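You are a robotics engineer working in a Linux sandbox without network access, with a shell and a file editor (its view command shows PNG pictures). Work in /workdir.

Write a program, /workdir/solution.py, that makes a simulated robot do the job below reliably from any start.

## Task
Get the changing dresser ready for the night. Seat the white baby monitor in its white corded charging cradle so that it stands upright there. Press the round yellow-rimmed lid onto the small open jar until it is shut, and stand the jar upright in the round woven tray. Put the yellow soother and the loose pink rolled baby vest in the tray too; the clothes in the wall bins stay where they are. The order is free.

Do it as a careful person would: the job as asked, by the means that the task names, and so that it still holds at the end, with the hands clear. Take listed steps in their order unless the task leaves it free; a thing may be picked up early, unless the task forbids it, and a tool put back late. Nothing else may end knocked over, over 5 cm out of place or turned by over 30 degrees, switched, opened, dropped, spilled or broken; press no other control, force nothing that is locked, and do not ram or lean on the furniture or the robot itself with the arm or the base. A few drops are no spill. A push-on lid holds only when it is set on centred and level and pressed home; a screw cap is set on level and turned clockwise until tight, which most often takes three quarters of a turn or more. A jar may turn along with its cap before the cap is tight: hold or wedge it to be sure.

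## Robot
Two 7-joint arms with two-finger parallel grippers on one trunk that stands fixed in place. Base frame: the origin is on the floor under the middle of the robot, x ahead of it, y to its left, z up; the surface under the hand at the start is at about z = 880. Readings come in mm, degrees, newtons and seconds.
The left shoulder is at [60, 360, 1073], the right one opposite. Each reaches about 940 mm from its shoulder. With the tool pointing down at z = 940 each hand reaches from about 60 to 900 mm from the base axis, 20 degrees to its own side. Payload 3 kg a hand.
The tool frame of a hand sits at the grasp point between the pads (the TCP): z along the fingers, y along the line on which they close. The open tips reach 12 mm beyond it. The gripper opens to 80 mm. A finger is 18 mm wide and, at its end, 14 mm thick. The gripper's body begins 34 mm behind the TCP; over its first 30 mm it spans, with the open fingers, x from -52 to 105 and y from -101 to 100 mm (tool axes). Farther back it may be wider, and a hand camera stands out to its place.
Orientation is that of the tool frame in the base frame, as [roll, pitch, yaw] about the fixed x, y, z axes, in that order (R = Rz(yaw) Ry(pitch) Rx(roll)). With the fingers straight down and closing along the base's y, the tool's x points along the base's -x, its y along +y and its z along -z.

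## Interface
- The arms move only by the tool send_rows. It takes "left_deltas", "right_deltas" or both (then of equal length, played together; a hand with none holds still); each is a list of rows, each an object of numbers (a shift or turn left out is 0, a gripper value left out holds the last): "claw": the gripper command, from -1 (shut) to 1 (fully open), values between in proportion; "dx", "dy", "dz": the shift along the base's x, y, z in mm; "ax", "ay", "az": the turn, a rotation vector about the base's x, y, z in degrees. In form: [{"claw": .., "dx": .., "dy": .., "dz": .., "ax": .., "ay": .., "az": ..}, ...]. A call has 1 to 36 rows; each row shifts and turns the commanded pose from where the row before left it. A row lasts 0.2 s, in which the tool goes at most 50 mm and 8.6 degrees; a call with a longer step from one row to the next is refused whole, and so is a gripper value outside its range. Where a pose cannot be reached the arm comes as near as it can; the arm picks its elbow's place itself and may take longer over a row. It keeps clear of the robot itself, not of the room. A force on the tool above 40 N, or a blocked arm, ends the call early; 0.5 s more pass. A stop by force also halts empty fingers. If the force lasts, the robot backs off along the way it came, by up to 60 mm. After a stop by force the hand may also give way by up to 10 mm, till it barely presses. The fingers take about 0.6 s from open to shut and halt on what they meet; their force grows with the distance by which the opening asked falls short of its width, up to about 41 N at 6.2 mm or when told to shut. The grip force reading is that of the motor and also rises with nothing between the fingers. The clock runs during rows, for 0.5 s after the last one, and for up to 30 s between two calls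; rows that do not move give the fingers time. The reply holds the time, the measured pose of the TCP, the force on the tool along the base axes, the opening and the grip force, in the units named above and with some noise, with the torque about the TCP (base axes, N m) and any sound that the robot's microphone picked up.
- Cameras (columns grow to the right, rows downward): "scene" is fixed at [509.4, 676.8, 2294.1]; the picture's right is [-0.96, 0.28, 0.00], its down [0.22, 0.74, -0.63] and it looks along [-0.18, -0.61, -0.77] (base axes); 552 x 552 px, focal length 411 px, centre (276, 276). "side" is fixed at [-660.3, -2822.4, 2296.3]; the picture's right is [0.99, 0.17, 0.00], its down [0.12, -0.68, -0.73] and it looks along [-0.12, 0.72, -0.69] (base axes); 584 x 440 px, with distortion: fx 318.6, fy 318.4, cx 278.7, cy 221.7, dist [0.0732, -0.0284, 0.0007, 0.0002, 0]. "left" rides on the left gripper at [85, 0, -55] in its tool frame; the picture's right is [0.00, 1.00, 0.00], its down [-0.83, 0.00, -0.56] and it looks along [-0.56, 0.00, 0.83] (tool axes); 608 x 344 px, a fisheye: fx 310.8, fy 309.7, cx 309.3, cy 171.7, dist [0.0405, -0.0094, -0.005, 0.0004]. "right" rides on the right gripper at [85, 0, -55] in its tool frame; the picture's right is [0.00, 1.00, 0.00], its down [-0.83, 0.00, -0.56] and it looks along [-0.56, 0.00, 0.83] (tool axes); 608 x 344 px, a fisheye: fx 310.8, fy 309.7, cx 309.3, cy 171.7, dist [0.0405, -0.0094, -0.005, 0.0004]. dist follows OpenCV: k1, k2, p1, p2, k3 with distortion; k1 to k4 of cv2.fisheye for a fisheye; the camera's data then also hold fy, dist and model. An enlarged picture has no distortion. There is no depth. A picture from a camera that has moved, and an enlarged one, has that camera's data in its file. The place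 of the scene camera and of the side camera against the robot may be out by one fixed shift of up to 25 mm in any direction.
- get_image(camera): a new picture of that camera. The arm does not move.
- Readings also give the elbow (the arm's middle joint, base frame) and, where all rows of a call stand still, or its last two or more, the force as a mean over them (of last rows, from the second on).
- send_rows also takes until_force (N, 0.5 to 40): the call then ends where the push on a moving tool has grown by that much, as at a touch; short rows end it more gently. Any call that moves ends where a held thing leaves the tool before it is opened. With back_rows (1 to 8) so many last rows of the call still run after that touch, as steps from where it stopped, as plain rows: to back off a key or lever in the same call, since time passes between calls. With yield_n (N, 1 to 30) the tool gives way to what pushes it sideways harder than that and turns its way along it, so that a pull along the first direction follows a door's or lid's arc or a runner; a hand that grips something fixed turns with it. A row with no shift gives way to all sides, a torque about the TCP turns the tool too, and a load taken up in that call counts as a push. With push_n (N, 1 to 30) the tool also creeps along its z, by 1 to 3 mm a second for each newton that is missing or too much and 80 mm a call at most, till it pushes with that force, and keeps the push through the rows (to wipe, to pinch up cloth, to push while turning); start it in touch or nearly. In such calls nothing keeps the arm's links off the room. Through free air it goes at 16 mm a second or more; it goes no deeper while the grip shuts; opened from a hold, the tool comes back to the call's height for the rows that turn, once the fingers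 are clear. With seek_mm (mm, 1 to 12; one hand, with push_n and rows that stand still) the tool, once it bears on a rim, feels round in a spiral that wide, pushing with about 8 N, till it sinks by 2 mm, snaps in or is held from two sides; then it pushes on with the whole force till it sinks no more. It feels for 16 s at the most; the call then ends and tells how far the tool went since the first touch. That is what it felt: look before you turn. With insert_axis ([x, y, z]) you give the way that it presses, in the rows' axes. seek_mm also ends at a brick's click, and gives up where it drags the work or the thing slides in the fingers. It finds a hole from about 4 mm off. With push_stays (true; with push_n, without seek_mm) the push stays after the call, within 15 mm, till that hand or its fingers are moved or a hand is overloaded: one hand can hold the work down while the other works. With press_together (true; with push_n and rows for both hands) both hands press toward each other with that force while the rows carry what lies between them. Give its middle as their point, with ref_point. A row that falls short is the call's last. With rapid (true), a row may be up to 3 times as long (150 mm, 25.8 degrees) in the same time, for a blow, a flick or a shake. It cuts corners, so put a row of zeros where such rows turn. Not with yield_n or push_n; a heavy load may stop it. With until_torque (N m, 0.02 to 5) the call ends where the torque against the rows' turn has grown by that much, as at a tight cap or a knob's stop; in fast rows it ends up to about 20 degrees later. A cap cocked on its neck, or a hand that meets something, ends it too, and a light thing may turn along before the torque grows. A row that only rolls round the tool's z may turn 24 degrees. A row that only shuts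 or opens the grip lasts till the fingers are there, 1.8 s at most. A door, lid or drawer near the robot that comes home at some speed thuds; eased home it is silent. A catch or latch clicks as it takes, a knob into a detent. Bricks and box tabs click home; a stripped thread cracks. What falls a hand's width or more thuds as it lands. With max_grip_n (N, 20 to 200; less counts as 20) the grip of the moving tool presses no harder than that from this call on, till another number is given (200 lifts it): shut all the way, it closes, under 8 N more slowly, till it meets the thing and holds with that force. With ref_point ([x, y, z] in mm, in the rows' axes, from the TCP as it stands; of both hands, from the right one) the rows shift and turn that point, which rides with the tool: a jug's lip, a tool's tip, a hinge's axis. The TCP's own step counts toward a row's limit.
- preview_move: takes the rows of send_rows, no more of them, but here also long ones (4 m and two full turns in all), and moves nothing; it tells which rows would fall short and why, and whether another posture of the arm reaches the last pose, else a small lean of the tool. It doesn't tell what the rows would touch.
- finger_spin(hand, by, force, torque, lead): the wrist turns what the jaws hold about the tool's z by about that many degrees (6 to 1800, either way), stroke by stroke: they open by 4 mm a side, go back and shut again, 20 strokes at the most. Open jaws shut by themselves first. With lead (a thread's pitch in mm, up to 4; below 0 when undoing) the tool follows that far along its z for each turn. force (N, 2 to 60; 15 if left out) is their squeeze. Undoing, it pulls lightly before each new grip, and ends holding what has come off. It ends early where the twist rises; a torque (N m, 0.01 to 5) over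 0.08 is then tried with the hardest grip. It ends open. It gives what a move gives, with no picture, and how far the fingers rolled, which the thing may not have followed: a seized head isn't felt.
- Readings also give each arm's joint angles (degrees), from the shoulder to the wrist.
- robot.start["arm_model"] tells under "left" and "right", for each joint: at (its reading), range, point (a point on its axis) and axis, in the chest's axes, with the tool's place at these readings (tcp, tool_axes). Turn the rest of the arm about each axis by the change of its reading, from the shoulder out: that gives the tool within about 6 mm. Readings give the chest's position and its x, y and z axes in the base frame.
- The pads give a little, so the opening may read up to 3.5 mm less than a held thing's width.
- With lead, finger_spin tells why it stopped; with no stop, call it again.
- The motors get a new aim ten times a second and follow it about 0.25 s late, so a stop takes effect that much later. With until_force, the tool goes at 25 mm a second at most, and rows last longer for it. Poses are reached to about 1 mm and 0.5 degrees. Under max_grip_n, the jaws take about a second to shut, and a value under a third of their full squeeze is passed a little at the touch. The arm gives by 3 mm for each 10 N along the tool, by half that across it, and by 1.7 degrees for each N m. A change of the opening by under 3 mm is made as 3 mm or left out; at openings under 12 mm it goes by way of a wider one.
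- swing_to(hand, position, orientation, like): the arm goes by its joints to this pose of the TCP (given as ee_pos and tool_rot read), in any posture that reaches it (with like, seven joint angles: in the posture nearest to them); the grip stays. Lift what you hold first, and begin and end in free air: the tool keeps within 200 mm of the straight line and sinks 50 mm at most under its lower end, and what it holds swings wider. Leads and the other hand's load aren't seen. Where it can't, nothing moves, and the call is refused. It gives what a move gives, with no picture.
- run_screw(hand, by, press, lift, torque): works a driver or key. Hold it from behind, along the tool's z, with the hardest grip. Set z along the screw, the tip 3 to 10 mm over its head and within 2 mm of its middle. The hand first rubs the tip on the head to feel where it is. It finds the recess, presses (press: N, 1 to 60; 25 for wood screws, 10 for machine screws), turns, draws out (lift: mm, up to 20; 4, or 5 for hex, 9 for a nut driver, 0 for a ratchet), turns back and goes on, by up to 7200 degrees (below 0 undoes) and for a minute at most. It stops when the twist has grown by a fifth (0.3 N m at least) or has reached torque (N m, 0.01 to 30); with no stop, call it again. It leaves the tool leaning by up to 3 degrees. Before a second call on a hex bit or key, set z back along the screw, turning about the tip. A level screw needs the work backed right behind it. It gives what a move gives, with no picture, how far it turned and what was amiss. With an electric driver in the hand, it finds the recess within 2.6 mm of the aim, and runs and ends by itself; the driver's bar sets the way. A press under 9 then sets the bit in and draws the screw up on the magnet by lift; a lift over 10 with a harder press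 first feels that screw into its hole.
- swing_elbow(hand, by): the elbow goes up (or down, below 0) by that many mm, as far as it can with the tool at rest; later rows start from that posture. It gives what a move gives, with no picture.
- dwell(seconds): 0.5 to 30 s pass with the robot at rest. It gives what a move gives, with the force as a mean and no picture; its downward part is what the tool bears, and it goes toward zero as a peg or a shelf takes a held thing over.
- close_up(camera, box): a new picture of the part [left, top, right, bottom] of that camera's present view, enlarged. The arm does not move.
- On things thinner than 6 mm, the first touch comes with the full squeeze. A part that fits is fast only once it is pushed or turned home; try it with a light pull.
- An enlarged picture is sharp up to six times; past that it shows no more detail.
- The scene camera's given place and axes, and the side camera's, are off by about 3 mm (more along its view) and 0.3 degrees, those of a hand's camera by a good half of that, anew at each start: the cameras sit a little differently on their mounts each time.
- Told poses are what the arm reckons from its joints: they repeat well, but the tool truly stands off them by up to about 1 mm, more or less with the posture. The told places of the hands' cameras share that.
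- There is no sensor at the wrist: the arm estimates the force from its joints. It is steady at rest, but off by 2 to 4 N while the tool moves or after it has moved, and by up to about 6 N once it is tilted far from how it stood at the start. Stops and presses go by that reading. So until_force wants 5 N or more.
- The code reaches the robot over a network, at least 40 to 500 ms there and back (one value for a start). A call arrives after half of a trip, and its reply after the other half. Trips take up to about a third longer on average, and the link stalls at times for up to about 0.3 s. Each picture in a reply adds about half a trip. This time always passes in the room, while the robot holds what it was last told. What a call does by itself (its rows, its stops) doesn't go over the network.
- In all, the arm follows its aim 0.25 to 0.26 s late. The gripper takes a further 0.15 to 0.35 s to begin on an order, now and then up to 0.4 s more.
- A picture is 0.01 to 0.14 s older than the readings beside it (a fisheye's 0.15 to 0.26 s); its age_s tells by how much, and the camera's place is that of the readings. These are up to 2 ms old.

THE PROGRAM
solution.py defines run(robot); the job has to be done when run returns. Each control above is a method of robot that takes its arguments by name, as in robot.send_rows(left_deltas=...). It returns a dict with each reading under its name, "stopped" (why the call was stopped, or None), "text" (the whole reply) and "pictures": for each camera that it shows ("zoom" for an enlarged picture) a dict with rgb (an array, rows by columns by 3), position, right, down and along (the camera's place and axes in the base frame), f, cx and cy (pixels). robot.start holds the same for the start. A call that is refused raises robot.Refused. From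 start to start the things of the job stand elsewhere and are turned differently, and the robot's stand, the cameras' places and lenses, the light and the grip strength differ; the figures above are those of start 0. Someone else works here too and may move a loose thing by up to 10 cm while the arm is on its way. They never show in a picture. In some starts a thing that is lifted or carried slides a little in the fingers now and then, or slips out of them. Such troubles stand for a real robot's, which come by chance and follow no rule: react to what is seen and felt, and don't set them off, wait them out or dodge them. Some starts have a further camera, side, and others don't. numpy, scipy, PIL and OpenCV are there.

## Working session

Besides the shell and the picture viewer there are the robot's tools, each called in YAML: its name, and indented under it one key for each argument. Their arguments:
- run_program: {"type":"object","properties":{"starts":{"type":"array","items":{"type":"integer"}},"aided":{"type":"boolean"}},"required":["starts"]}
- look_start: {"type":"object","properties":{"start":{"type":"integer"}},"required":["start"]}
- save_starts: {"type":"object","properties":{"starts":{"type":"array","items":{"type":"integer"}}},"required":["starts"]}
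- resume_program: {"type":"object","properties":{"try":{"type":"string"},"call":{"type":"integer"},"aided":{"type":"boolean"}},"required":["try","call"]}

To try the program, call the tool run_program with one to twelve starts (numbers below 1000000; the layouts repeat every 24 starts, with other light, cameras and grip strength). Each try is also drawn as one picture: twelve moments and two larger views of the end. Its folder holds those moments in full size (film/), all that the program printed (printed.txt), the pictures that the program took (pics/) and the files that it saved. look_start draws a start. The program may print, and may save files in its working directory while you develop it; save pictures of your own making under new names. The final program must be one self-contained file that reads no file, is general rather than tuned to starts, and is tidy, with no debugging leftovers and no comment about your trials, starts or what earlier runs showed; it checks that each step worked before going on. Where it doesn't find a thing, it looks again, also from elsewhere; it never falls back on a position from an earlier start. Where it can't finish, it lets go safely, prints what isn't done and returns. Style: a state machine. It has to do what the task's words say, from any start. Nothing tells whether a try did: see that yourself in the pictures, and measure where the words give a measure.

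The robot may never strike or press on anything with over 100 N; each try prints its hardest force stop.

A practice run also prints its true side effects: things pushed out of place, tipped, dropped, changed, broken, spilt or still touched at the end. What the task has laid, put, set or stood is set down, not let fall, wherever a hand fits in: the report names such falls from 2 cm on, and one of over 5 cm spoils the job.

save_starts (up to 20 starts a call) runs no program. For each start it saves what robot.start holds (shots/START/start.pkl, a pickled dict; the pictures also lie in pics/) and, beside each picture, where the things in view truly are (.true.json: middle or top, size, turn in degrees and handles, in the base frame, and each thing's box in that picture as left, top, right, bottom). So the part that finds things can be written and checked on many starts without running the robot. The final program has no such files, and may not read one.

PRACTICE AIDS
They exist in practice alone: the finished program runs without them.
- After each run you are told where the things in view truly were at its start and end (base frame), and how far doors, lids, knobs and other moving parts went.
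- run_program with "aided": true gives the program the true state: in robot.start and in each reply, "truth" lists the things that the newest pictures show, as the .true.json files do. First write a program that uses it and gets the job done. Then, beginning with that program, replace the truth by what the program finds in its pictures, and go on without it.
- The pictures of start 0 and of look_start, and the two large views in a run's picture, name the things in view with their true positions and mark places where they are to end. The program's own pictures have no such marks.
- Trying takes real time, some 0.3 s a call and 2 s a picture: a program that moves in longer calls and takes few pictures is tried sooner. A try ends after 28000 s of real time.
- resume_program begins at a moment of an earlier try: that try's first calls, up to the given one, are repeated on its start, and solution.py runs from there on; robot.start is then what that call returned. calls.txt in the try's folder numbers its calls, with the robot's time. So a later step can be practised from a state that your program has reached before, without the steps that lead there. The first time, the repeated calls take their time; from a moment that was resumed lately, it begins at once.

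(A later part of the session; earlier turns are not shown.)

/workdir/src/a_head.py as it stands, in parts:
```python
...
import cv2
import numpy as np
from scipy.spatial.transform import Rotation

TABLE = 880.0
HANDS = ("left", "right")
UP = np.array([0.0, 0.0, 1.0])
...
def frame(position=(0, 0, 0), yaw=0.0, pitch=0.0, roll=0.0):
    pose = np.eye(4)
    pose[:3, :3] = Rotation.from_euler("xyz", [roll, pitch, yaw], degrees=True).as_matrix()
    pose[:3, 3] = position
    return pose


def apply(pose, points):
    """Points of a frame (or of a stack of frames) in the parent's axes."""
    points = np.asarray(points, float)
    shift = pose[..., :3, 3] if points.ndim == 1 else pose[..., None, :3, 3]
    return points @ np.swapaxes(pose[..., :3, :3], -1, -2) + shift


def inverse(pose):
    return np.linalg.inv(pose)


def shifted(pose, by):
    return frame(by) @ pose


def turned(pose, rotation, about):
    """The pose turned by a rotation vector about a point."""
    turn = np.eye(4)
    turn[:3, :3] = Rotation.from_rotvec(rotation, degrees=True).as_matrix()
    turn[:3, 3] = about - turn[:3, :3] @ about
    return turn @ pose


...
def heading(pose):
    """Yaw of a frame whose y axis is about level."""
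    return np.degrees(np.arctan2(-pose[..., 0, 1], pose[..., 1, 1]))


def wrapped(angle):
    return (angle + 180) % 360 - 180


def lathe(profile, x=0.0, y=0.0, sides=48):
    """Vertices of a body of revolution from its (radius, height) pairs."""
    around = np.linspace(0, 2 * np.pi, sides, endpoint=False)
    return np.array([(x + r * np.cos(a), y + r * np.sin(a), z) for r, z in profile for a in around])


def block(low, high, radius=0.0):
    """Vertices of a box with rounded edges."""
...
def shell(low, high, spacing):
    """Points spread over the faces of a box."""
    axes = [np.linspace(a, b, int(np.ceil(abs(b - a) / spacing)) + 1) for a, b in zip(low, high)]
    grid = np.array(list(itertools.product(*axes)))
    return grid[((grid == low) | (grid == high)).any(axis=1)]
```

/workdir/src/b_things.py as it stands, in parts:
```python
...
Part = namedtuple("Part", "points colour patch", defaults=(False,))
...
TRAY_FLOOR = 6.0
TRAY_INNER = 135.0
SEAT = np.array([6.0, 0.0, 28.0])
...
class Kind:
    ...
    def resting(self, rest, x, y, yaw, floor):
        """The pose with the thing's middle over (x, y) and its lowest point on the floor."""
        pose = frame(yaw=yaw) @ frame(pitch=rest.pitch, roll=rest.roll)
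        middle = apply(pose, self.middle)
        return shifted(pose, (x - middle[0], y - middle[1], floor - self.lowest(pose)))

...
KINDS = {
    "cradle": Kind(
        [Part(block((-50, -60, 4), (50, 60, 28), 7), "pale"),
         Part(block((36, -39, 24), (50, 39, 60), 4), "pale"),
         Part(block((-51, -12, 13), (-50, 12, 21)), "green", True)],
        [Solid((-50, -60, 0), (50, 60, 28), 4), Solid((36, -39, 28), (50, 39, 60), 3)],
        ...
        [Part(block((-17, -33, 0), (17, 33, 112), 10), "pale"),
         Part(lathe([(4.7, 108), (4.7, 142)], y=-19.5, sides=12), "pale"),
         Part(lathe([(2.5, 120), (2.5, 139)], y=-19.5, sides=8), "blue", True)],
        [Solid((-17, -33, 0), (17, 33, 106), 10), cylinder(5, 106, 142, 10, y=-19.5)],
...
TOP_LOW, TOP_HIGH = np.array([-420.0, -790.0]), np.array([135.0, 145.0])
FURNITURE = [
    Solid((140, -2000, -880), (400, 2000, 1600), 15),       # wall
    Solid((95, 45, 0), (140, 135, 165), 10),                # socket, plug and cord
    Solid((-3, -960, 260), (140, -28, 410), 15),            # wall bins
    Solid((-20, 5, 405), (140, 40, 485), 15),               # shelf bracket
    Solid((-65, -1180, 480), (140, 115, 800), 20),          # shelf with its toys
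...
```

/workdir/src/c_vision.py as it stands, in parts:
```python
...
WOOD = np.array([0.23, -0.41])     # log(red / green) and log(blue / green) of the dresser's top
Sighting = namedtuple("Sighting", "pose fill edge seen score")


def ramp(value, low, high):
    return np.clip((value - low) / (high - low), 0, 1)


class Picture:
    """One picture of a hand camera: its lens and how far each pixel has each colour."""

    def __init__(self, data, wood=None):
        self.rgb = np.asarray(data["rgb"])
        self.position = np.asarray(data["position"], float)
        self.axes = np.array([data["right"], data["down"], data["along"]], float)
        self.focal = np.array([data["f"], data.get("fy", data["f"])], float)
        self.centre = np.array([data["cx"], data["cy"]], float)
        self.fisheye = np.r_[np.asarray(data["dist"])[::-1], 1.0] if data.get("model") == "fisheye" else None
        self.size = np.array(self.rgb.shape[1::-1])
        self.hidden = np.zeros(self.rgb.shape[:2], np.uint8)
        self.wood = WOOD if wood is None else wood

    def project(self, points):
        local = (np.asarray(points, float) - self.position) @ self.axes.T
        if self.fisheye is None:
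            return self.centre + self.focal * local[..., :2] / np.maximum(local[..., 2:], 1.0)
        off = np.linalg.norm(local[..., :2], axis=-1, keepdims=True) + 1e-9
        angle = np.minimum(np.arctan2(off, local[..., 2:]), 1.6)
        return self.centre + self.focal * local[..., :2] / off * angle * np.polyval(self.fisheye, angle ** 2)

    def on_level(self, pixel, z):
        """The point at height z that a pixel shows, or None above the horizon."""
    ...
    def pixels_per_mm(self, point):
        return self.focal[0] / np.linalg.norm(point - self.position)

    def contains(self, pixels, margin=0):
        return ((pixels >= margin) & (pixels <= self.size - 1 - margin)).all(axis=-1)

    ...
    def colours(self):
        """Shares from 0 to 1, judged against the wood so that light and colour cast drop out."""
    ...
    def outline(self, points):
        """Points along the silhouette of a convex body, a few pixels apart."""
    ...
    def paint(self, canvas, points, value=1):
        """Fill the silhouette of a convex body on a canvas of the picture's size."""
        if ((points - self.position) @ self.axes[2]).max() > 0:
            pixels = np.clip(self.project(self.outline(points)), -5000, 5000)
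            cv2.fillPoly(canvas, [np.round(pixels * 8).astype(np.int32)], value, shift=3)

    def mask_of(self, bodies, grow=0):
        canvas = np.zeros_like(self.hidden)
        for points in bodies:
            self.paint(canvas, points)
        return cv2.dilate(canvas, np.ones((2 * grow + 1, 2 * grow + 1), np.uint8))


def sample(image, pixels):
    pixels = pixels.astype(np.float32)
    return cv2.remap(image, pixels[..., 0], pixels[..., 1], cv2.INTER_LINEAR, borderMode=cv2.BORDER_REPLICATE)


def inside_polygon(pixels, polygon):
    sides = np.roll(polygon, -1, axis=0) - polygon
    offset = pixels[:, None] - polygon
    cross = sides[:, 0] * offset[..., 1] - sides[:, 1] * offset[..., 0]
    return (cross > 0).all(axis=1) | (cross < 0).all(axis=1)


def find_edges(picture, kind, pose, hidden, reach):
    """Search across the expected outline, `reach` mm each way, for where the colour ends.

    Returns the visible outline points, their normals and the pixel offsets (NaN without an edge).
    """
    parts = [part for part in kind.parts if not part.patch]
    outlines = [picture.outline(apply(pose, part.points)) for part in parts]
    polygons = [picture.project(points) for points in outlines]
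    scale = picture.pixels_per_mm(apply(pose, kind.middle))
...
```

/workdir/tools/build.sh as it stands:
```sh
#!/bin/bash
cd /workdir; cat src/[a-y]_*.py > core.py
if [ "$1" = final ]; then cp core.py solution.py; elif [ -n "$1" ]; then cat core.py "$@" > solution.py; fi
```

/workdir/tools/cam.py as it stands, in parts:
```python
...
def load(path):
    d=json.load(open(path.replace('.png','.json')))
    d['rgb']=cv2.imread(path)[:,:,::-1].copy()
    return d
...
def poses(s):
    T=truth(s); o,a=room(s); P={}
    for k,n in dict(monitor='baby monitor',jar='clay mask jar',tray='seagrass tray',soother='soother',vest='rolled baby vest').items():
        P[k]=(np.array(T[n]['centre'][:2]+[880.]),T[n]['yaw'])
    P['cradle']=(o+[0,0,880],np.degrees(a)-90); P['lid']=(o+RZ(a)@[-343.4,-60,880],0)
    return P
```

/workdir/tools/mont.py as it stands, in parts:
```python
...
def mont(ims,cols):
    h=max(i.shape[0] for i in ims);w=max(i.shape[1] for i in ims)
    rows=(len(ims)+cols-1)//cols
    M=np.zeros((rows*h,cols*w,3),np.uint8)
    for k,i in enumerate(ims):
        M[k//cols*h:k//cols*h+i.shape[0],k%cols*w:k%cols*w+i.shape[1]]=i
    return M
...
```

View /workdir/view/a.jpg

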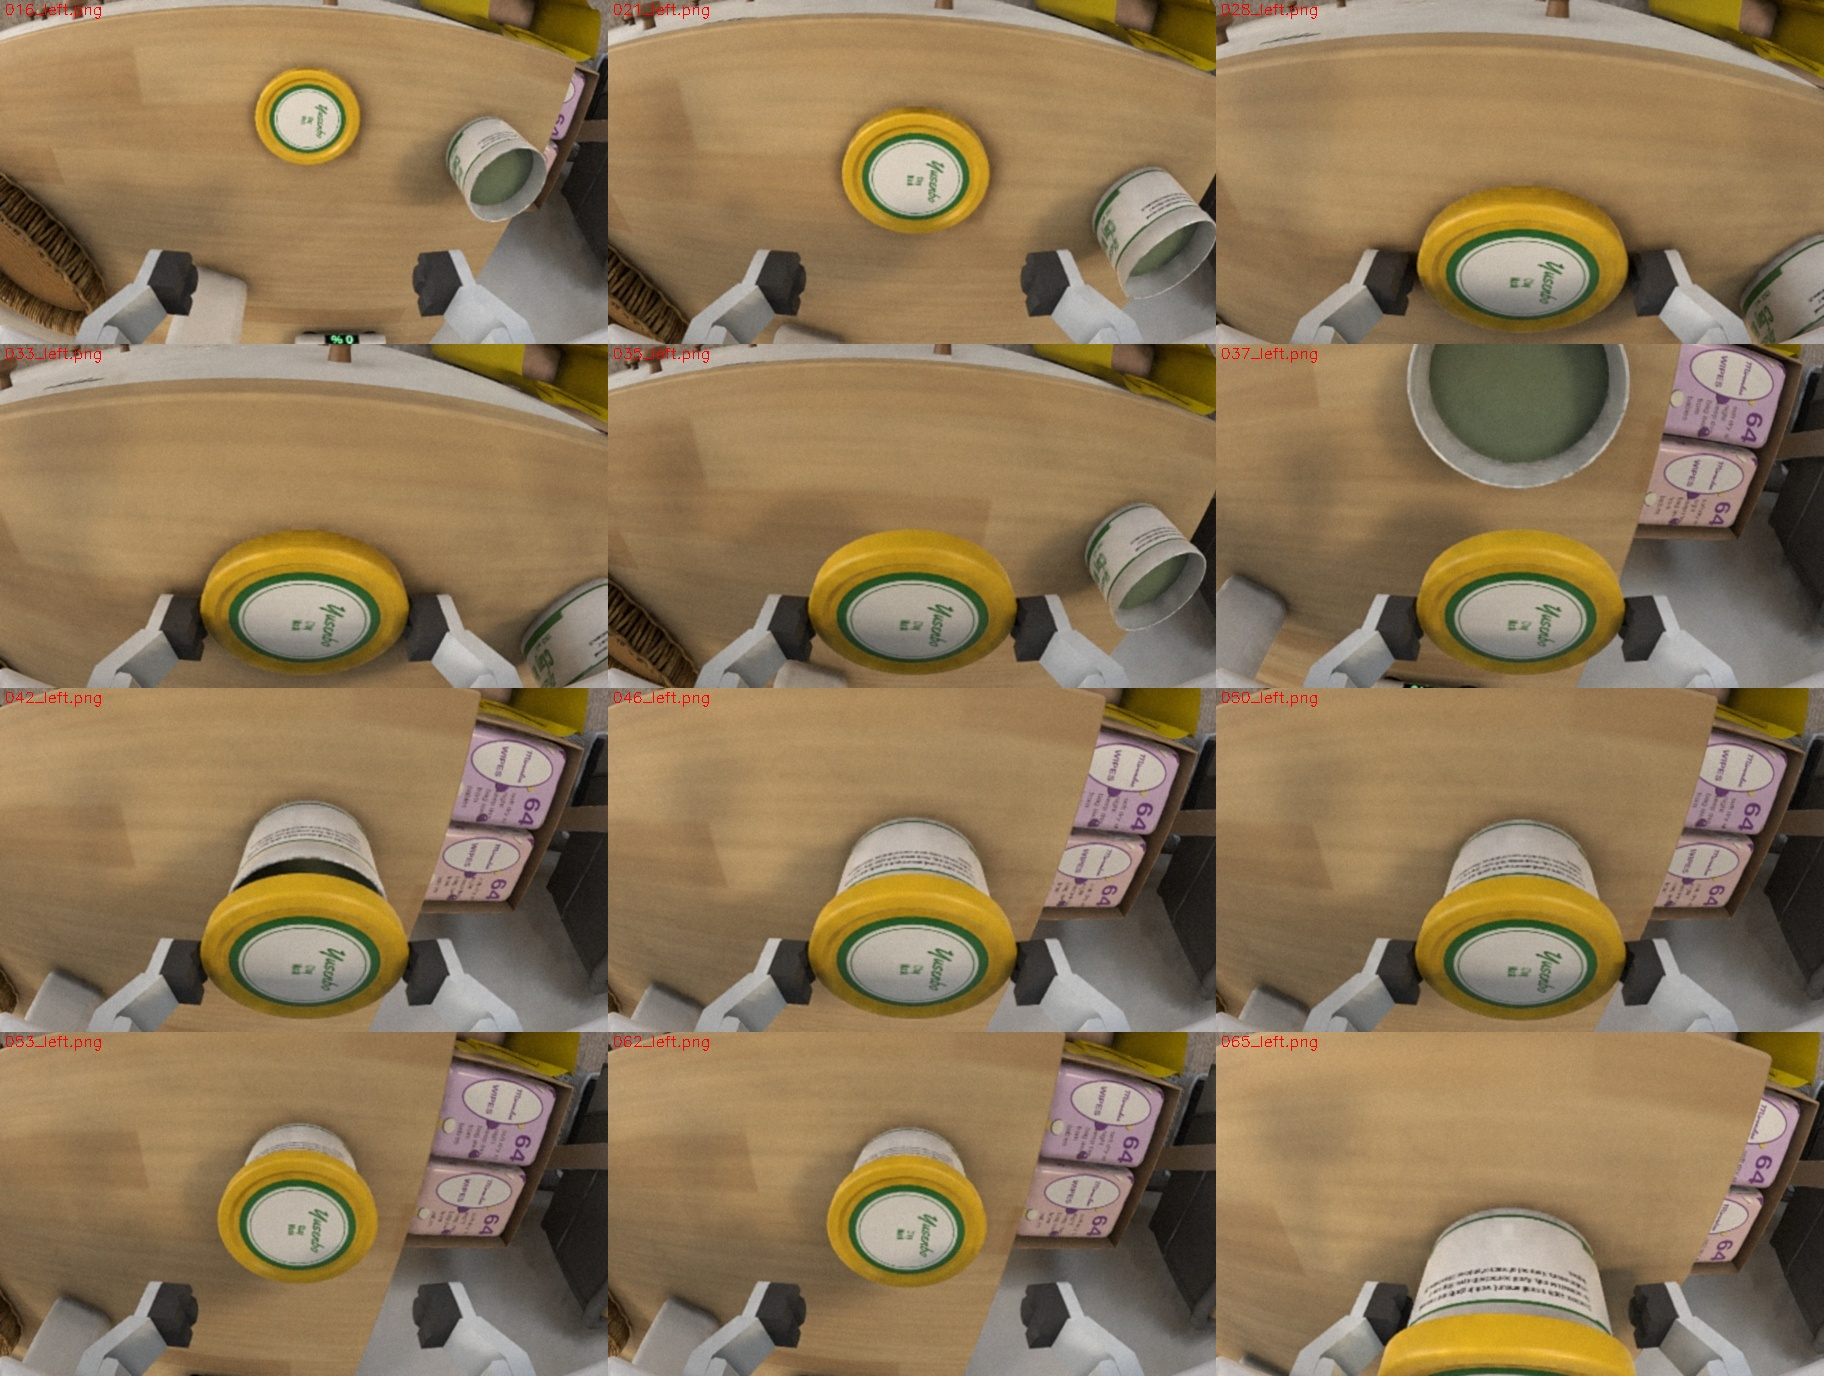

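View /workdir/view/b.jpg

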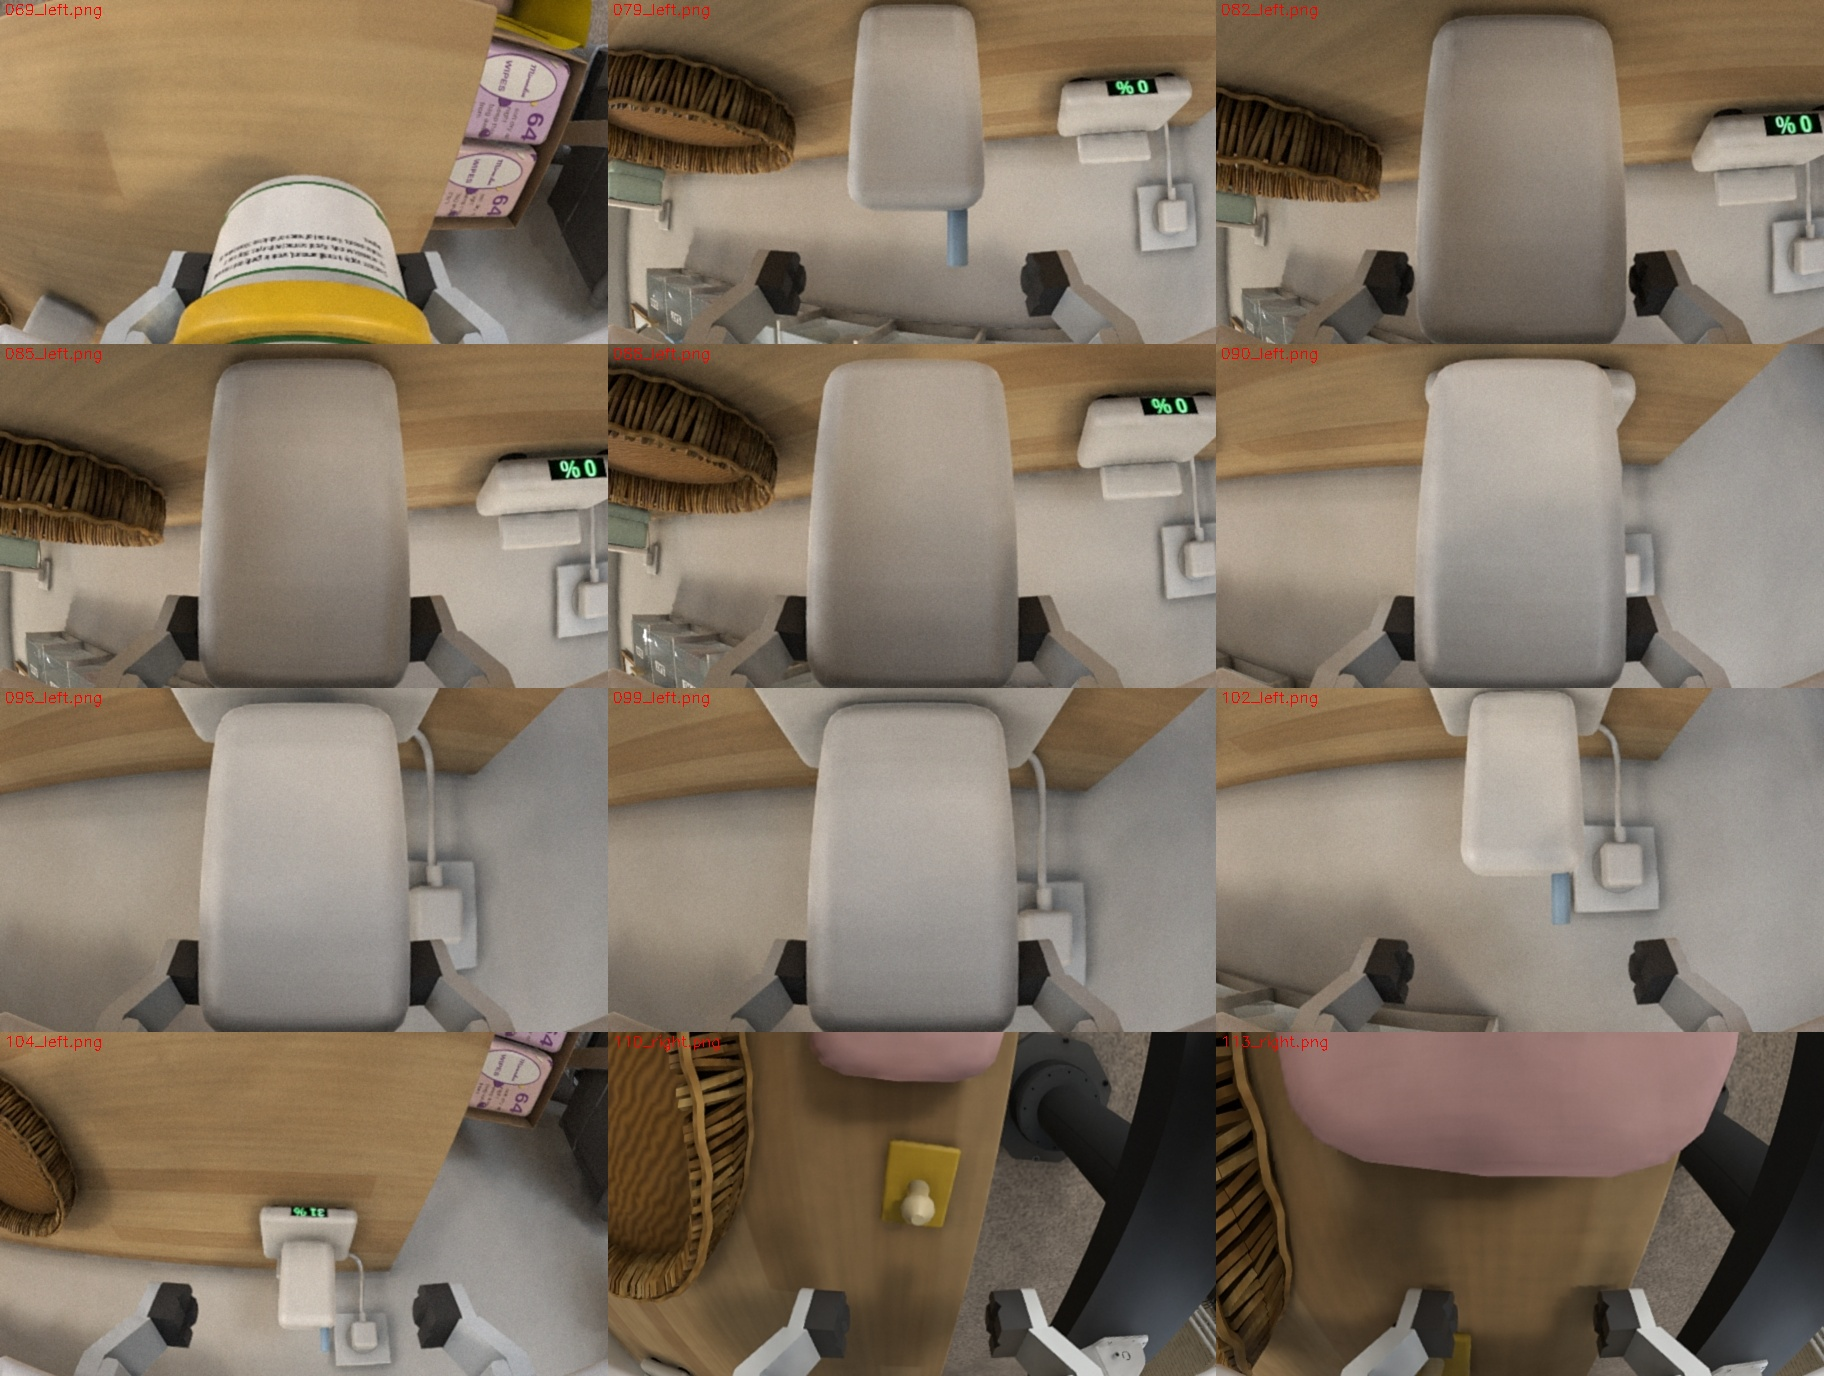

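```bash
cd /workdir; python3 - <<'E'
import re
s=open('src/c_vision.py').read()
head=s[:s.index('def find_edges')]
head=head.replace('''Sighting = namedtuple("Sighting", "pose fill edge seen score")
''','''Sighting = namedtuple("Sighting", "pose fill edge seen score")
# Masks of a picture: what is covered, and where a pale thing wouldn't stand out either.
Blind = namedtuple("Blind", "covered murky")
''')
head=head.replace('''    def __init__(self, data, wood=None):''','''    def __init__(self, data, wood):''')
head=head.replace('''        self.hidden = np.zeros(self.rgb.shape[:2], np.uint8)
        self.wood = WOOD if wood is None else wood
''','''        self.wood = wood
''')
head=head.replace('''        canvas = np.zeros_like(self.hidden)
''','''        canvas = np.zeros(self.rgb.shape[:2], np.uint8)
''')
rest='''def find_edges(picture, kind, pose, blind, reach):
    """Search across the expected outline, `reach` mm each way, for where the colour ends.

    Returns the visible outline points, their normals and the pixel offsets (NaN without an edge).
    """
    parts = [part for part in kind.parts if not part.patch]
    outlines = [picture.outline(apply(pose, part.points)) for part in parts]
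    polygons = [picture.project(points) for points in outlines]
    scale = picture.pixels_per_mm(apply(pose, kind.middle))
    window = int(np.clip(1.5 * scale, 2, 5))
    span = int(np.clip(reach * scale, 2, 45))
    steps = np.arange(-span - window, span + window + 1)
    found = [(np.zeros((0, 3)), np.zeros((0, 2)), np.zeros(0))]
    for index, (part, points, pixels) in enumerate(zip(parts, outlines, polygons)):
        hidden = blind.murky if part.colour == "pale" else blind.covered
        tangents = np.roll(pixels, -1, axis=0) - np.roll(pixels, 1, axis=0)
        normals = tangents[:, ::-1] * (1, -1) / (np.linalg.norm(tangents, axis=1, keepdims=True) + 1e-9)
        normals *= np.sign(np.sum(normals * (pixels - pixels.mean(axis=0))))
        keep = picture.contains(pixels, window + 1) & (sample(hidden, (pixels + window * normals)[None])[0] == 0)
        for other, polygon in enumerate(polygons):
            if other > index or (other < index and parts[other].colour == part.colour):
                keep &= ~inside_polygon(pixels + normals, polygon)
        if not keep.any():
            continue
        points, pixels, normals = points[keep], pixels[keep], normals[keep]
        line = pixels[:, None] + steps[:, None] * normals[:, None]
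        views = sliding_window_view(sample(picture.colours[part.colour], line), 2 * window + 1, axis=1)
        drop = views[..., :window].mean(axis=2) - views[..., window + 1:].mean(axis=2)
        blocked = (sample(hidden, line) > 0) | ~picture.contains(line)
        drop[sliding_window_view(blocked, 2 * window + 1, axis=1).any(axis=2)] = 0
        places = steps[window:-window]
        rows, best = np.arange(len(points)), np.argmax(drop - 0.3 * np.abs(places) / span, axis=1)
        view = views[rows, best]
        level = (view - view[:, -1:]) / np.maximum(view[:, :1] - view[:, -1:], 0.1)
        offsets = places[best] - window - 0.5 + np.clip(level, 0, 1).sum(axis=1)
        found.append((points, normals, np.where(drop[rows, best] > 0.35, offsets, np.nan)))
    return tuple(np.concatenate(column) for column in zip(*found))


def freedoms_on_table(kind, pose):
    """Ways a pose may change, as rows of (shift, turn), each scaled by how far it is likely to."""
    ways = [(30, 0, 0, 0, 0, 0), (0, 30, 0, 0, 0, 0)]
    if not (kind.round and abs(pose[2, 2]) > 0.99):
        ways.append((0, 0, 0, 0, 0, 20))
    return np.array(ways, float)


def fit(picture, kind, pose, blind, freedoms=None, reaches=(14, 10, 7, 5, 3, 2, 2)):
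    """Move a pose within its freedoms till the thing's outline lies on the picture's edges."""
    freedoms = freedoms_on_table(kind, pose) if freedoms is None else freedoms
    total = np.zeros(len(freedoms))
    for reach in reaches:
        points, normals, offsets = find_edges(picture, kind, pose, blind, reach)
        hit = ~np.isnan(offsets)
        if hit.sum() < 6:
            break
        points, normals, offsets = points[hit], normals[hit], offsets[hit]
        middle = apply(pose, kind.middle)
        speeds = freedoms[:, None, :3] + np.cross(np.radians(freedoms[:, None, 3:]), points - middle)
        slopes = ((picture.project(points + 1e-3 * speeds) - picture.project(points)) * normals).sum(axis=2).T / 1e-3
        spread, step = max(0.35 * reach * picture.pixels_per_mm(middle), 0.8), np.zeros(len(freedoms))
        for _ in range(3):
            weights = 1 / (1 + ((offsets - slopes @ step) / spread) ** 2) ** 2 / (3 * spread) ** 2
            step = np.linalg.solve(slopes.T @ (weights[:, None] * slopes) + np.eye(len(freedoms)),
                                   slopes.T @ (weights * offsets) - total)
        total += step
        change = step @ freedoms
        pose = shifted(turned(pose, change[3:], middle), change[:3])
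    return judge(picture, kind, pose, blind)


def judge(picture, kind, pose, blind):
    """How well a pose explains the picture: colours inside, edges around, and the share in view."""
    labels = np.zeros_like(blind.covered)
    for index, part in enumerate(kind.parts):
        picture.paint(labels, apply(pose, part.points), index + 1)
    left, top, width, height = cv2.boundingRect(labels)
    box = np.s_[top:top + height, left:left + width]
    shares = []
    for index, part in enumerate(kind.parts):
        hidden = blind.murky if part.colour == "pale" else blind.covered
        shares.append(picture.colours[part.colour][box][(labels[box] == index + 1) & (hidden[box] == 0)])
    shown = sum(map(len, shares))
    if shown < 20:
        return Sighting(pose, 0.0, 0.0, 0.0, 0.0)
    fill = np.concatenate(shares).mean()
    marks = [share.mean() for share in shares[1:] if len(share) > 3]
    offsets = find_edges(picture, kind, pose, blind, 3)[2]
    slack = max(1.2, 1.2 * picture.pixels_per_mm(apply(pose, kind.middle)))
    edge = np.nan_to_num(1 / (1 + (offsets / slack) ** 4)).sum() / (len(offsets) + 2)
    whole = cv2.contourArea(cv2.convexHull(picture.project(apply(pose, kind.points)).astype(np.float32)))
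    score = fill ** 2 * (0.3 + 0.7 * edge) * (0.5 + 0.5 * min(marks + [0.6]) / 0.6)
    return Sighting(pose, fill, edge, min(1.0, shown / max(whole, 1.0)), score)


def blobs(picture, part, region):
    """Middles of the patches of a part's colour that are large enough to be it, largest first."""
    mask = ((picture.colours[part.colour] > 0.5) & region).astype(np.uint8)
    if part.patch:
        mask = cv2.morphologyEx(mask, cv2.MORPH_CLOSE, np.ones((5, 5), np.uint8))
    mask = cv2.morphologyEx(mask, cv2.MORPH_OPEN, np.ones((3, 3), np.uint8))
    contours = cv2.findContours(mask, cv2.RETR_EXTERNAL, cv2.CHAIN_APPROX_SIMPLE)[0]
    face = np.prod(np.sort(np.ptp(part.points, axis=0))[1:])
    for contour in sorted(contours, key=cv2.contourArea, reverse=True)[:6]:
        moments = cv2.moments(contour)
        if moments["m00"] > 8:
            pixel = np.array([moments["m10"], moments["m01"]]) / moments["m00"]
            point = picture.on_level(pixel, TABLE + part.points[:, 2].mean())
            if point is not None and moments["m00"] > 0.12 * face * picture.pixels_per_mm(point) ** 2:
                yield pixel
'''
open('src/c_vision.py','w').write(head+rest)
s=open('src/a_head.py').read()
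s=s.replace('import numpy as np\n','import numpy as np\nfrom numpy.lib.stride_tricks import sliding_window_view\n')
s+='''

def tool_pose(stance):
    """Tool poses from stances (x, y, z, yaw, tilt): with tilt the fingers swing forward from down."""
    stance = np.asarray(stance, float)
    yaw, tilt = np.radians(stance[..., 3]), np.radians(stance[..., 4])
    ahead = np.stack([np.cos(yaw), np.sin(yaw), 0 * yaw], axis=-1)
    cos, sin = np.cos(tilt)[..., None], np.sin(tilt)[..., None]
    pose = np.zeros(stance.shape[:-1] + (4, 4))
    pose[..., :3, 0] = -cos * ahead - sin * UP
    pose[..., :3, 1] = np.cross(UP, ahead)
    pose[..., :3, 2] = sin * ahead - cos * UP
    pose[..., :3, 3] = stance[..., :3]
    pose[..., 3, 3] = 1
    return pose


def stance_of(pose, near_yaw=0.0):
    tilt = np.degrees(np.arctan2(-pose[2, 0], -pose[2, 2]))
    return np.r_[pose[:3, 3], near_yaw + wrapped(heading(pose) - near_yaw), tilt]


def raised(stance, by):
    return stance + np.array([0, 0, by, 0, 0])


def backed(stance, by):
    """The stance drawn back along the fingers."""
    return stance - by * tool_pose(stance)[..., :3, 2] @ np.eye(3, 5)
'''
open('src/a_head.py','w').write(s)
s=open('src/b_things.py').read()
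s=s.replace('''         Part(lathe([(4.7, 108), (4.7, 142)], y=-19.5, sides=12), "pale"),
         Part(lathe([(2.5, 120), (2.5, 139)], y=-19.5, sides=8), "blue", True)],''','''         Part(lathe([(4.7, 112), (4.7, 142)], y=-19.5, sides=12), "blue")],''')
open('src/b_things.py','w').write(s)
E
cat > src/d_body.py <<'E'


# ------------------------------------------------------------------------------ the robot's body

def finger_boxes(opening):
    """Both fingers as boxes in the tool frame: the pads first, then what carries them."""
    boxes = [((-9, 0, -8), (9, 16, 12)), ((-11, 10, -34), (11, 27, -8))]
    return [(np.multiply(low, side) + shift, np.multiply(high, side) + shift)
            for low, high in boxes
            for side, shift in (((1, 1, 1), (0, opening / 2, 0)), ((1, -1, 1), (0, -opening / 2, 0)))]


HAND_BOXES = [((-20, -102, -65), (20, 102, -34)), ((-32, -102, -100), (32, 102, -65)),
              ((-52, -20, -82), (-30, 20, -43)), ((25, -13, -95), (80, 13, -68))]
CAMERA_CORNERS = [(x, y, z) for x, z in ((107, -72), (97, -52), (77, -62), (87, -83)) for y in (-13, 13)]
# Balls (x, y, z, radius) that cover the hand and the last link, in the tool frame.
HAND_BALLS = np.vstack(
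    [np.c_[points, np.zeros(len(points))]
     for points in [shell(low, high, 26) for low, high in HAND_BOXES] + [np.array(CAMERA_CORNERS)]]
    + [[(0, 0, z, 47) for z in (-130, -170, -210, -245)], [(0, 55, -142, 36)]])


def hand_balls(opening):
    points = np.vstack([shell(low, high, 20) for low, high in finger_boxes(opening)])
    return np.vstack([np.c_[points, np.zeros(len(points))], HAND_BALLS])


class Arm:
    """Kinematics of one arm, for many postures at once."""

    def __init__(self, model, chest):
        self.rest = np.array(model["at"], float)
        self.low, self.high = np.array(model["range"], float).T
        self.points = apply(chest, model["point"])
        self.axes = np.array(model["axis"]) @ chest[:3, :3].T
        self.crosses = np.cross(np.eye(3), self.axes[:, None])
        self.tool = frame(model["tcp"])
        self.tool[:3, :3] = np.array(model["tool_axes"]).T
        self.tool = chest @ self.tool

    def forward(self, joints):
        """The joints' places and axes and the tool's pose."""
        pose, points, axes = np.tile(np.eye(4), (len(joints), 1, 1)), [], []
        for angle, point, axis, cross in zip(np.radians(joints - self.rest).T, self.points, self.axes, self.crosses):
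            points.append(apply(pose, point))
            axes.append(pose[:, :3, :3] @ axis)
            step = np.tile(np.eye(4), (len(joints), 1, 1))
            step[:, :3, :3] += np.sin(angle)[:, None, None] * cross + (1 - np.cos(angle))[:, None, None] * cross @ cross
            step[:, :3, 3] = point - step[:, :3, :3] @ point
            pose = pose @ step
        return np.stack(points, axis=1), np.stack(axes, axis=1), pose @ self.tool

    def follow(self, joints, start, ends, steps=8):
        """Joints after going straight from a stance to each of many, and whether each gets there."""
        joints = np.broadcast_to(joints, (len(ends), 7)).astype(float)
        for share in np.r_[np.repeat(np.linspace(0, 1, steps + 1)[1:], 2), 1, 1, 1]:
            goal = tool_pose(start + share * (ends - start))
            points, axes, tool = self.forward(joints)
            turn = Rotation.from_matrix(goal[:, :3, :3] @ tool[:, :3, :3].transpose(0, 2, 1)).as_rotvec()
            error = np.hstack([(goal - tool)[:, :3, 3] / 300, turn])
            jacobian = np.concatenate([np.cross(axes, tool[:, None, :3, 3] - points) / 300, axes], axis=2)
            normal = jacobian.transpose(0, 2, 1) @ jacobian + 0.004 * np.eye(6)
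            change = np.degrees(jacobian @ np.linalg.solve(normal, error[..., None]))[..., 0]
            joints = np.clip(joints + np.clip(change, -25, 25), self.low + 4, self.high - 4)
        return joints, np.linalg.norm(error, axis=1) < 0.006

    def balls(self, joints):
        """Balls that cover the forearm and the wrist."""
        points = self.forward(joints)[0]
        shares = np.linspace(0, 1, 6)[:, None]
        return points[:, None, 3] + shares * (points[:, None, 4] - points[:, None, 3]), np.full(6, 68.0)

    def strain(self, joints):
        """Grows as joints come near their ends or the wrist comes straight."""
        room = np.minimum(joints - self.low, self.high - joints)
        return (ramp(room, 30, 0) ** 2).sum(axis=1) + ramp(np.abs(joints[:, 5]), 30, 5)
E
cat > src/e_scene.py <<'E'


# -------------------------------------------------------------------------- what stands where

SURE = 0.55     # least score of a sighting that counts


def distance_to(solid, points):
    """Signed distance from points, given in the solid's frame."""
    low, high = np.array(solid.low, float), np.array(solid.high, float)
    offset, half = points - (low + high) / 2, (high - low) / 2
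    gaps = np.abs(offset) - half
    if solid.rounded:
        radial = np.hypot(offset[..., 0], offset[..., 1]) - half[0]
        gaps = np.stack([np.maximum(radial, -radial - solid.wall) if solid.wall else radial, gaps[..., 2]], axis=-1)
    return np.linalg.norm(np.maximum(gaps, 0), axis=-1) + np.minimum(gaps.max(axis=-1), 0)


class Scene:
    """The poses of the things, kept up to date from the pictures."""

    def __init__(self):
        self.names = ["cradle", "tray", "monitor", "jar", "lid", "soother", "vest"]
        self.poses = {}
        self.lost = set(self.names)
        self.detail = {}
        self.seen_at = {}
        self.pictures = 0

    @property
    def room(self):
        return self.poses.get("cradle")

    def middle(self, name):
        return apply(self.poses[name], KINDS[name].middle)

    def local(self, name, point):
        return apply(inverse(self.poses[name]), point)

    def on_top(self, point, margin=0.0):
        if self.room is None:
            return 150 < point[0] < 1100 and -900 < point[1] < 600
        local = self.local("cradle", point)[:2]
        return bool(np.all(local > TOP_LOW + margin) and np.all(local < TOP_HIGH - margin))

    def floor_at(self, name, point):
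        """The height of what would carry a thing at this place."""
        def near(other, radius):
            return other in self.poses and other != name and np.hypot(*self.local(other, point)[:2]) < radius

        if name == "lid" and near("jar", 32):
            return self.poses["jar"][2, 3] + 47
        if name != "cradle" and near("tray", TRAY_INNER):
            return TABLE + TRAY_FLOOR
        return TABLE + SEAT[2] * (name != "tray" and near("cradle", 50))

    def clearance(self, points, radii=0.0, without=()):
        """Room to spare, over the last axis of points, from the furniture and the things."""
        placed = [(self.poses[name], KINDS[name].solids) for name in self.poses if name not in without]
        if self.room is not None:
            placed.append((self.room, FURNITURE))
        spare = np.full(points.shape[:-2], 100.0)
        for pose, solids in placed:
            local = apply(inverse(pose), points)
            low, high = local.reshape(-1, 3).min(axis=0), local.reshape(-1, 3).max(axis=0)
            for solid in solids:
                if np.all(low < np.add(solid.high, 130)) and np.all(high > np.subtract(solid.low, 130)):
                    spare = np.minimum(spare, (distance_to(solid, local) - radii).min(axis=-1) - solid.pad)
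        return spare

    def observe(self, picture, covered, held=None):
        """Follow the things that should be in this picture and search it for those that are lost."""
        self.pictures += 1
        names = [name for name in self.names if name != held]
        for name in names:
            if name not in self.lost:
                self.track(picture, name, self.blind(picture, covered, name, held))
        for _ in range(2):
            found = [self.search(picture, name, self.blind(picture, covered, name, held))
                     for name in names if name in self.lost]
            if not any(found):
                break

    def blind(self, picture, covered, name, held):
        """What hides a thing in this picture, and which backdrops are as pale as the pale things."""
        covered, murky = covered.copy(), np.zeros_like(covered)
        if self.room is not None:
            murky = 1 - self.top_mask(picture)
        far = np.linalg.norm(self.middle(name) - picture.position) if name not in self.lost else np.inf
        for other in set(self.poses) - self.lost - {name, held, "tray"}:
            kind = KINDS[other]
            mask = picture.mask_of([apply(self.poses[other], part.points) for part in kind.parts], grow=2)
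            if np.linalg.norm(self.middle(other) - picture.position) < far:
                covered |= mask
            elif kind.parts[0].colour == "pale":
                murky |= mask
        return Blind(covered, murky | covered)

    def top_mask(self, picture):
        """The pixels that show the dresser's top, or something in front of it."""
        (x0, y0), (x1, y1) = TOP_LOW + 4, TOP_HIGH - 4
        corners = apply(self.room, [(x0, y0, 0), (x1, y0, 0), (x1, y1, 0), (x0, y1, 0)])
        rim = np.vstack([np.linspace(a, b, 60) for a, b in zip(corners, np.roll(corners, -1, axis=0))])
        mask = np.zeros(picture.rgb.shape[:2], np.uint8)
        return cv2.fillPoly(mask, [np.clip(picture.project(rim), -5000, 5000).round().astype(np.int32)], 1)

    def track(self, picture, name, blind):
        kind, pose = KINDS[name], self.poses[name]
        expected = judge(picture, kind, pose, blind)
        if expected.seen < 0.2:
            return
        sighting = fit(picture, kind, pose, blind)
        if sighting.score > SURE and sighting.seen > 0.2:
            self.note(picture, name, sighting)
        elif name != "cradle" and (expected.seen > 0.6 or expected.fill < 0.3):
            self.lost.add(name)

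    def search(self, picture, name, blind):
        """Try the thing on every patch of its colours, in every way that it can lie."""
        kind, guesses = KINDS[name], []
        floors = {TABLE, TABLE + TRAY_FLOOR, TABLE + SEAT[2]}
        if "jar" in self.poses:
            floors.add(self.floor_at(name, self.middle("jar")))
        for part in {part.colour: part for part in kind.parts[::-1] if part.colour in SEED_COLOURS}.values():
            centre = part.points.mean(axis=0)
            for pixel in blobs(picture, part, (blind.murky if part.colour == "pale" else blind.covered) == 0):
                tries = []
                for rest, floor in itertools.product(kind.rests, floors):
                    for yaw in range(0, 360, rest.step):
                        pose = kind.resting(rest, 0, 0, yaw, floor)
                        point = picture.on_level(pixel, apply(pose, centre)[2])
                        if point is not None:
                            pose = shifted(pose, point - apply(pose, centre))
                            middle = apply(pose, kind.middle)
                            if self.on_top(middle, -10) and self.floor_at(name, middle) == floor:
                                tries.append(judge(picture, kind, pose, blind))
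                guesses += sorted(tries, key=lambda s: s.score * s.seen, reverse=True)[:3]
        guesses = sorted(guesses, key=lambda s: s.score * s.seen, reverse=True)[:8]
        sightings = [fit(picture, kind, guess.pose, blind) for guess in guesses]
        sightings = [s for s in sightings if s.score > SURE and s.seen > 0.5]
        if sightings:
            self.note(picture, name, max(sightings, key=lambda s: s.score * np.sqrt(s.seen)))
        return bool(sightings)

    def note(self, picture, name, sighting):
        """Take a sighting over, unless an earlier one with more detail says the same."""
        middle = apply(sighting.pose, KINDS[name].middle)
        detail = picture.pixels_per_mm(middle) * sighting.seen ** 2
        moved = name in self.lost or np.linalg.norm(middle - self.middle(name)) > 4 + 3 / max(detail, 0.1)
        if moved or detail > 0.6 * self.detail[name]:
            self.poses[name], self.detail[name] = sighting.pose, detail
        self.lost.discard(name)
        self.seen_at[name] = self.pictures
E
python3 - <<'E'
s=open('/workdir/src/c_vision.py').read()
s=s.replace('''Sighting = namedtuple''','''SEED_COLOURS = ("pale", "blue", "green", "yellow", "pink", "wicker")
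Sighting = namedtuple''',1)
open('/workdir/src/c_vision.py','w').write(s)
E
cat > tools/tv.py <<'E'
import sys,time,pickle; sys.path[:0]=['/workdir','/workdir/tools']
from core import *
import cam; from mont import mont
def tool_from_cam(p):
    ax=np.array([p['right'],p['down'],p['along']]); loc=np.array([[0,1,0],[-0.8278,0,-0.5611],[-0.5611,0,0.8278]])
    T=np.eye(4); T[:3,:3]=ax.T@loc; T[:3,3]=np.array(p['position'])-T[:3,:3]@[85.7,0,-54.7]; return T
def fingers(pic,T,w): return pic.mask_of([apply(T,block(np.minimum(a,b),np.maximum(a,b))) for a,b in finger_boxes(w)],3)
def true_poses(s):
    return {k:frame(v[0],v[1]+90) for k,v in cam.poses(s).items()}
def draw(pic,sc,cov=None):
    im=pic.rgb[:,:,::-1].copy()
    if cov is not None: im[cov>0]//=2
    for n,P in sc.poses.items():
        if n in sc.lost: continue
        for part in KINDS[n].parts:
            pts=apply(P,part.points)
            if ((pts-pic.position)@pic.axes[2]).max()>0:
                cv2.polylines(im,[np.clip(pic.project(pic.outline(pts))*8,-1e4,1e4).astype(np.int32)],True,(255,0,0),1,cv2.LINE_AA,3)
    return im
def err(n,P,T):
    d=apply(P,KINDS[n].middle)-apply(T,KINDS[n].middle); y=wrapped(heading(P)-heading(T))
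    if n in('vest','soother'): y=(y+90)%180-90
    if KINDS[n].round: y=0
    return d,y
if __name__=='__main__':
    ims=[]
    for s in map(int,sys.argv[1:]):
        d=pickle.load(open(f'/workdir/shots/{s}/start.pkl','rb')); sc=Scene(); TP=true_poses(s); log={}
        note=sc.note
        def n2(p,name,sg): log[name]=sg; note(p,name,sg)
        sc.note=n2
        t=time.time()
        for h in HANDS:
            pic=Picture(d['pictures'][h],WOOD); cov=fingers(pic,tool_from_cam(d['pictures'][h]),80)
            sc.observe(pic,cov); ims.append(draw(pic,sc,cov))
        out=f'{s:2d} {time.time()-t:.1f}s '
        for n in sc.names:
            if n in sc.lost: out+=f'| {n[:4]} ---- '; continue
            dd,y=err(n,sc.poses[n],TP[n]); out+=f'| {n[:4]} {dd[0]:.0f},{dd[1]:.0f},{y:.0f} s{log[n].score:.2f}'+(' BAD' if np.linalg.norm(dd)>10 or abs(y)>12 else '')
        print(out,flush=True)
    cv2.imwrite('/workdir/view/a.jpg',mont(ims[:12],3))
E
tools/build.sh; python3 tools/tv.py $(seq 0 23)
```

```text
 0 1.4s | crad 4,-1,1 s0.86| tray -3,-1,0 s0.74| moni 0,1,0 s0.89| jar 0,-3,0 s0.89| lid 0,1,0 s0.82| soot ---- | vest ---- 
 1 1.3s | crad 5,3,0 s0.86| tray -1,-1,0 s0.77| moni 2,-1,-2 s0.81| jar 2,-2,0 s0.82| lid ---- | soot 3,-1,1 s0.60| vest ---- 
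 2 1.3s | crad 2,2,0 s0.85| tray ---- | moni ---- | jar -1,3,0 s0.77| lid -1,3,0 s0.81| soot -2,1,-0 s0.80| vest ---- 
 3 0.7s | crad 2,7,2 s0.84| tray -3,-0,0 s0.69| moni -1,1,0 s0.86| jar ---- | lid ---- | soot ---- | vest ---- 
 4 0.8s | crad 3,5,-0 s0.83| tray -3,4,0 s0.73| moni 1,2,1 s0.80| jar ---- | lid -0,2,0 s0.81| soot -1,1,2 s0.57| vest 0,2,-5 s0.80
 5 1.1s | crad 8,12,-1 s0.82 BAD| tray 0,4,0 s0.70| moni ---- | jar -6,-0,0 s0.89| lid ---- | soot ---- | vest 1,0,-0 s0.88
 6 1.0s | crad 4,3,1 s0.77| tray -0,-0,0 s0.65| moni 0,-2,1 s0.75| jar ---- | lid -0,2,0 s0.81| soot 0,2,1 s0.66| vest -2,0,-1 s0.84
 7 0.8s | crad -3,-0,-1 s0.83| tray ---- | moni 1,1,-0 s0.85| jar ---- | lid -0,-0,0 s0.81| soot ---- | vest ---- 
 8 0.9s | crad 4,4,1 s0.80| tray ---- | moni 3,-1,-0 s0.78| jar ---- | lid ---- | soot ---- | vest ---- 
 9 0.8s | crad 1,0,0 s0.75| tray -7,0,0 s0.75| moni -1,-2,-1 s0.90| jar ---- | lid ---- | soot -6,1,1 s0.62| vest ---- 
10 1.2s | crad -1,-1,-1 s0.83| tray -1,1,0 s0.77| moni 0,0,1 s0.81| jar -2,-0,0 s0.74| lid ---- | soot 0,1,1 s0.55| vest ---- 
11 1.1s | crad -0,-6,0 s0.72| tray -1,-1,0 s0.74| moni -3,-5,0 s0.79| jar -4,-5,0 s0.79| lid ---- | soot ---- | vest ---- 
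12 1.5s | crad 1,3,1 s0.88| tray 3,-3,0 s0.64| moni 2,-4,-2 s0.88| jar 0,-7,0 s0.82| lid 2,-7,0 s0.76| soot 1,-5,-1 s0.68| vest ---- 
13 0.9s | crad 3,6,0 s0.79| tray -2,1,0 s0.70| moni -1,2,-0 s0.81| jar ---- | lid ---- | soot ---- | vest ---- 
14 1.0s | crad -2,-3,0 s0.86| tray -2,2,0 s0.74| moni -4,-2,-1 s0.85| jar ---- | lid ---- | soot -2,-2,1 s0.60| vest ---- 
15 1.0s | crad 2,-1,-0 s0.85| tray 0,-1,0 s0.64| moni ---- | jar -3,7,0 s0.74| lid ---- | soot ---- | vest ---- 
16 1.4s | crad 1,-3,-0 s0.90| tray -3,-4,0 s0.65| moni ---- | jar -2,-4,0 s0.80| lid ---- | soot -2,-4,6 s0.63| vest ---- 
17 1.2s | crad 7,6,1 s0.83| tray 3,-1,0 s0.67| moni 2,1,-1 s0.85| jar -6,-3,0 s0.75| lid 2,-1,0 s0.73| soot ---- | vest ---- 
18 1.1s | crad 1,6,0 s0.85| tray -4,-0,0 s0.57| moni 0,1,-1 s0.78| jar 1,1,0 s0.84| lid ---- | soot ---- | vest -1,2,2 s0.70
19 1.2s | crad -1,-2,0 s0.76| tray ---- | moni ---- | jar 2,-1,0 s0.77| lid ---- | soot 1,-1,-0 s0.70| vest 1,-1,2 s0.74
20 1.6s | crad 1,8,1 s0.89| tray -4,-1,0 s0.67| moni -2,1,1 s0.84| jar ---- | lid ---- | soot -2,2,-1 s0.66| vest ---- 
21 1.1s | crad 3,-3,-1 s0.82| tray 1,0,0 s0.64| moni 1,-1,0 s0.80| jar 2,0,0 s0.88| lid ---- | soot ---- | vest ---- 
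22 1.0s | crad 6,-3,0 s0.91| tray -1,-2,0 s0.82| moni 2,-3,1 s0.76| jar 1,-3,0 s0.88| lid ---- | soot ---- | vest ---- 
23 1.3s | crad 8,3,-0 s0.83| tray 4,-1,0 s0.62| moni -1,-1,-1 s0.56| jar -0,2,0 s0.82| lid ---- | soot 4,-0,0 s0.57| vest 5,1,2 s0.79
```

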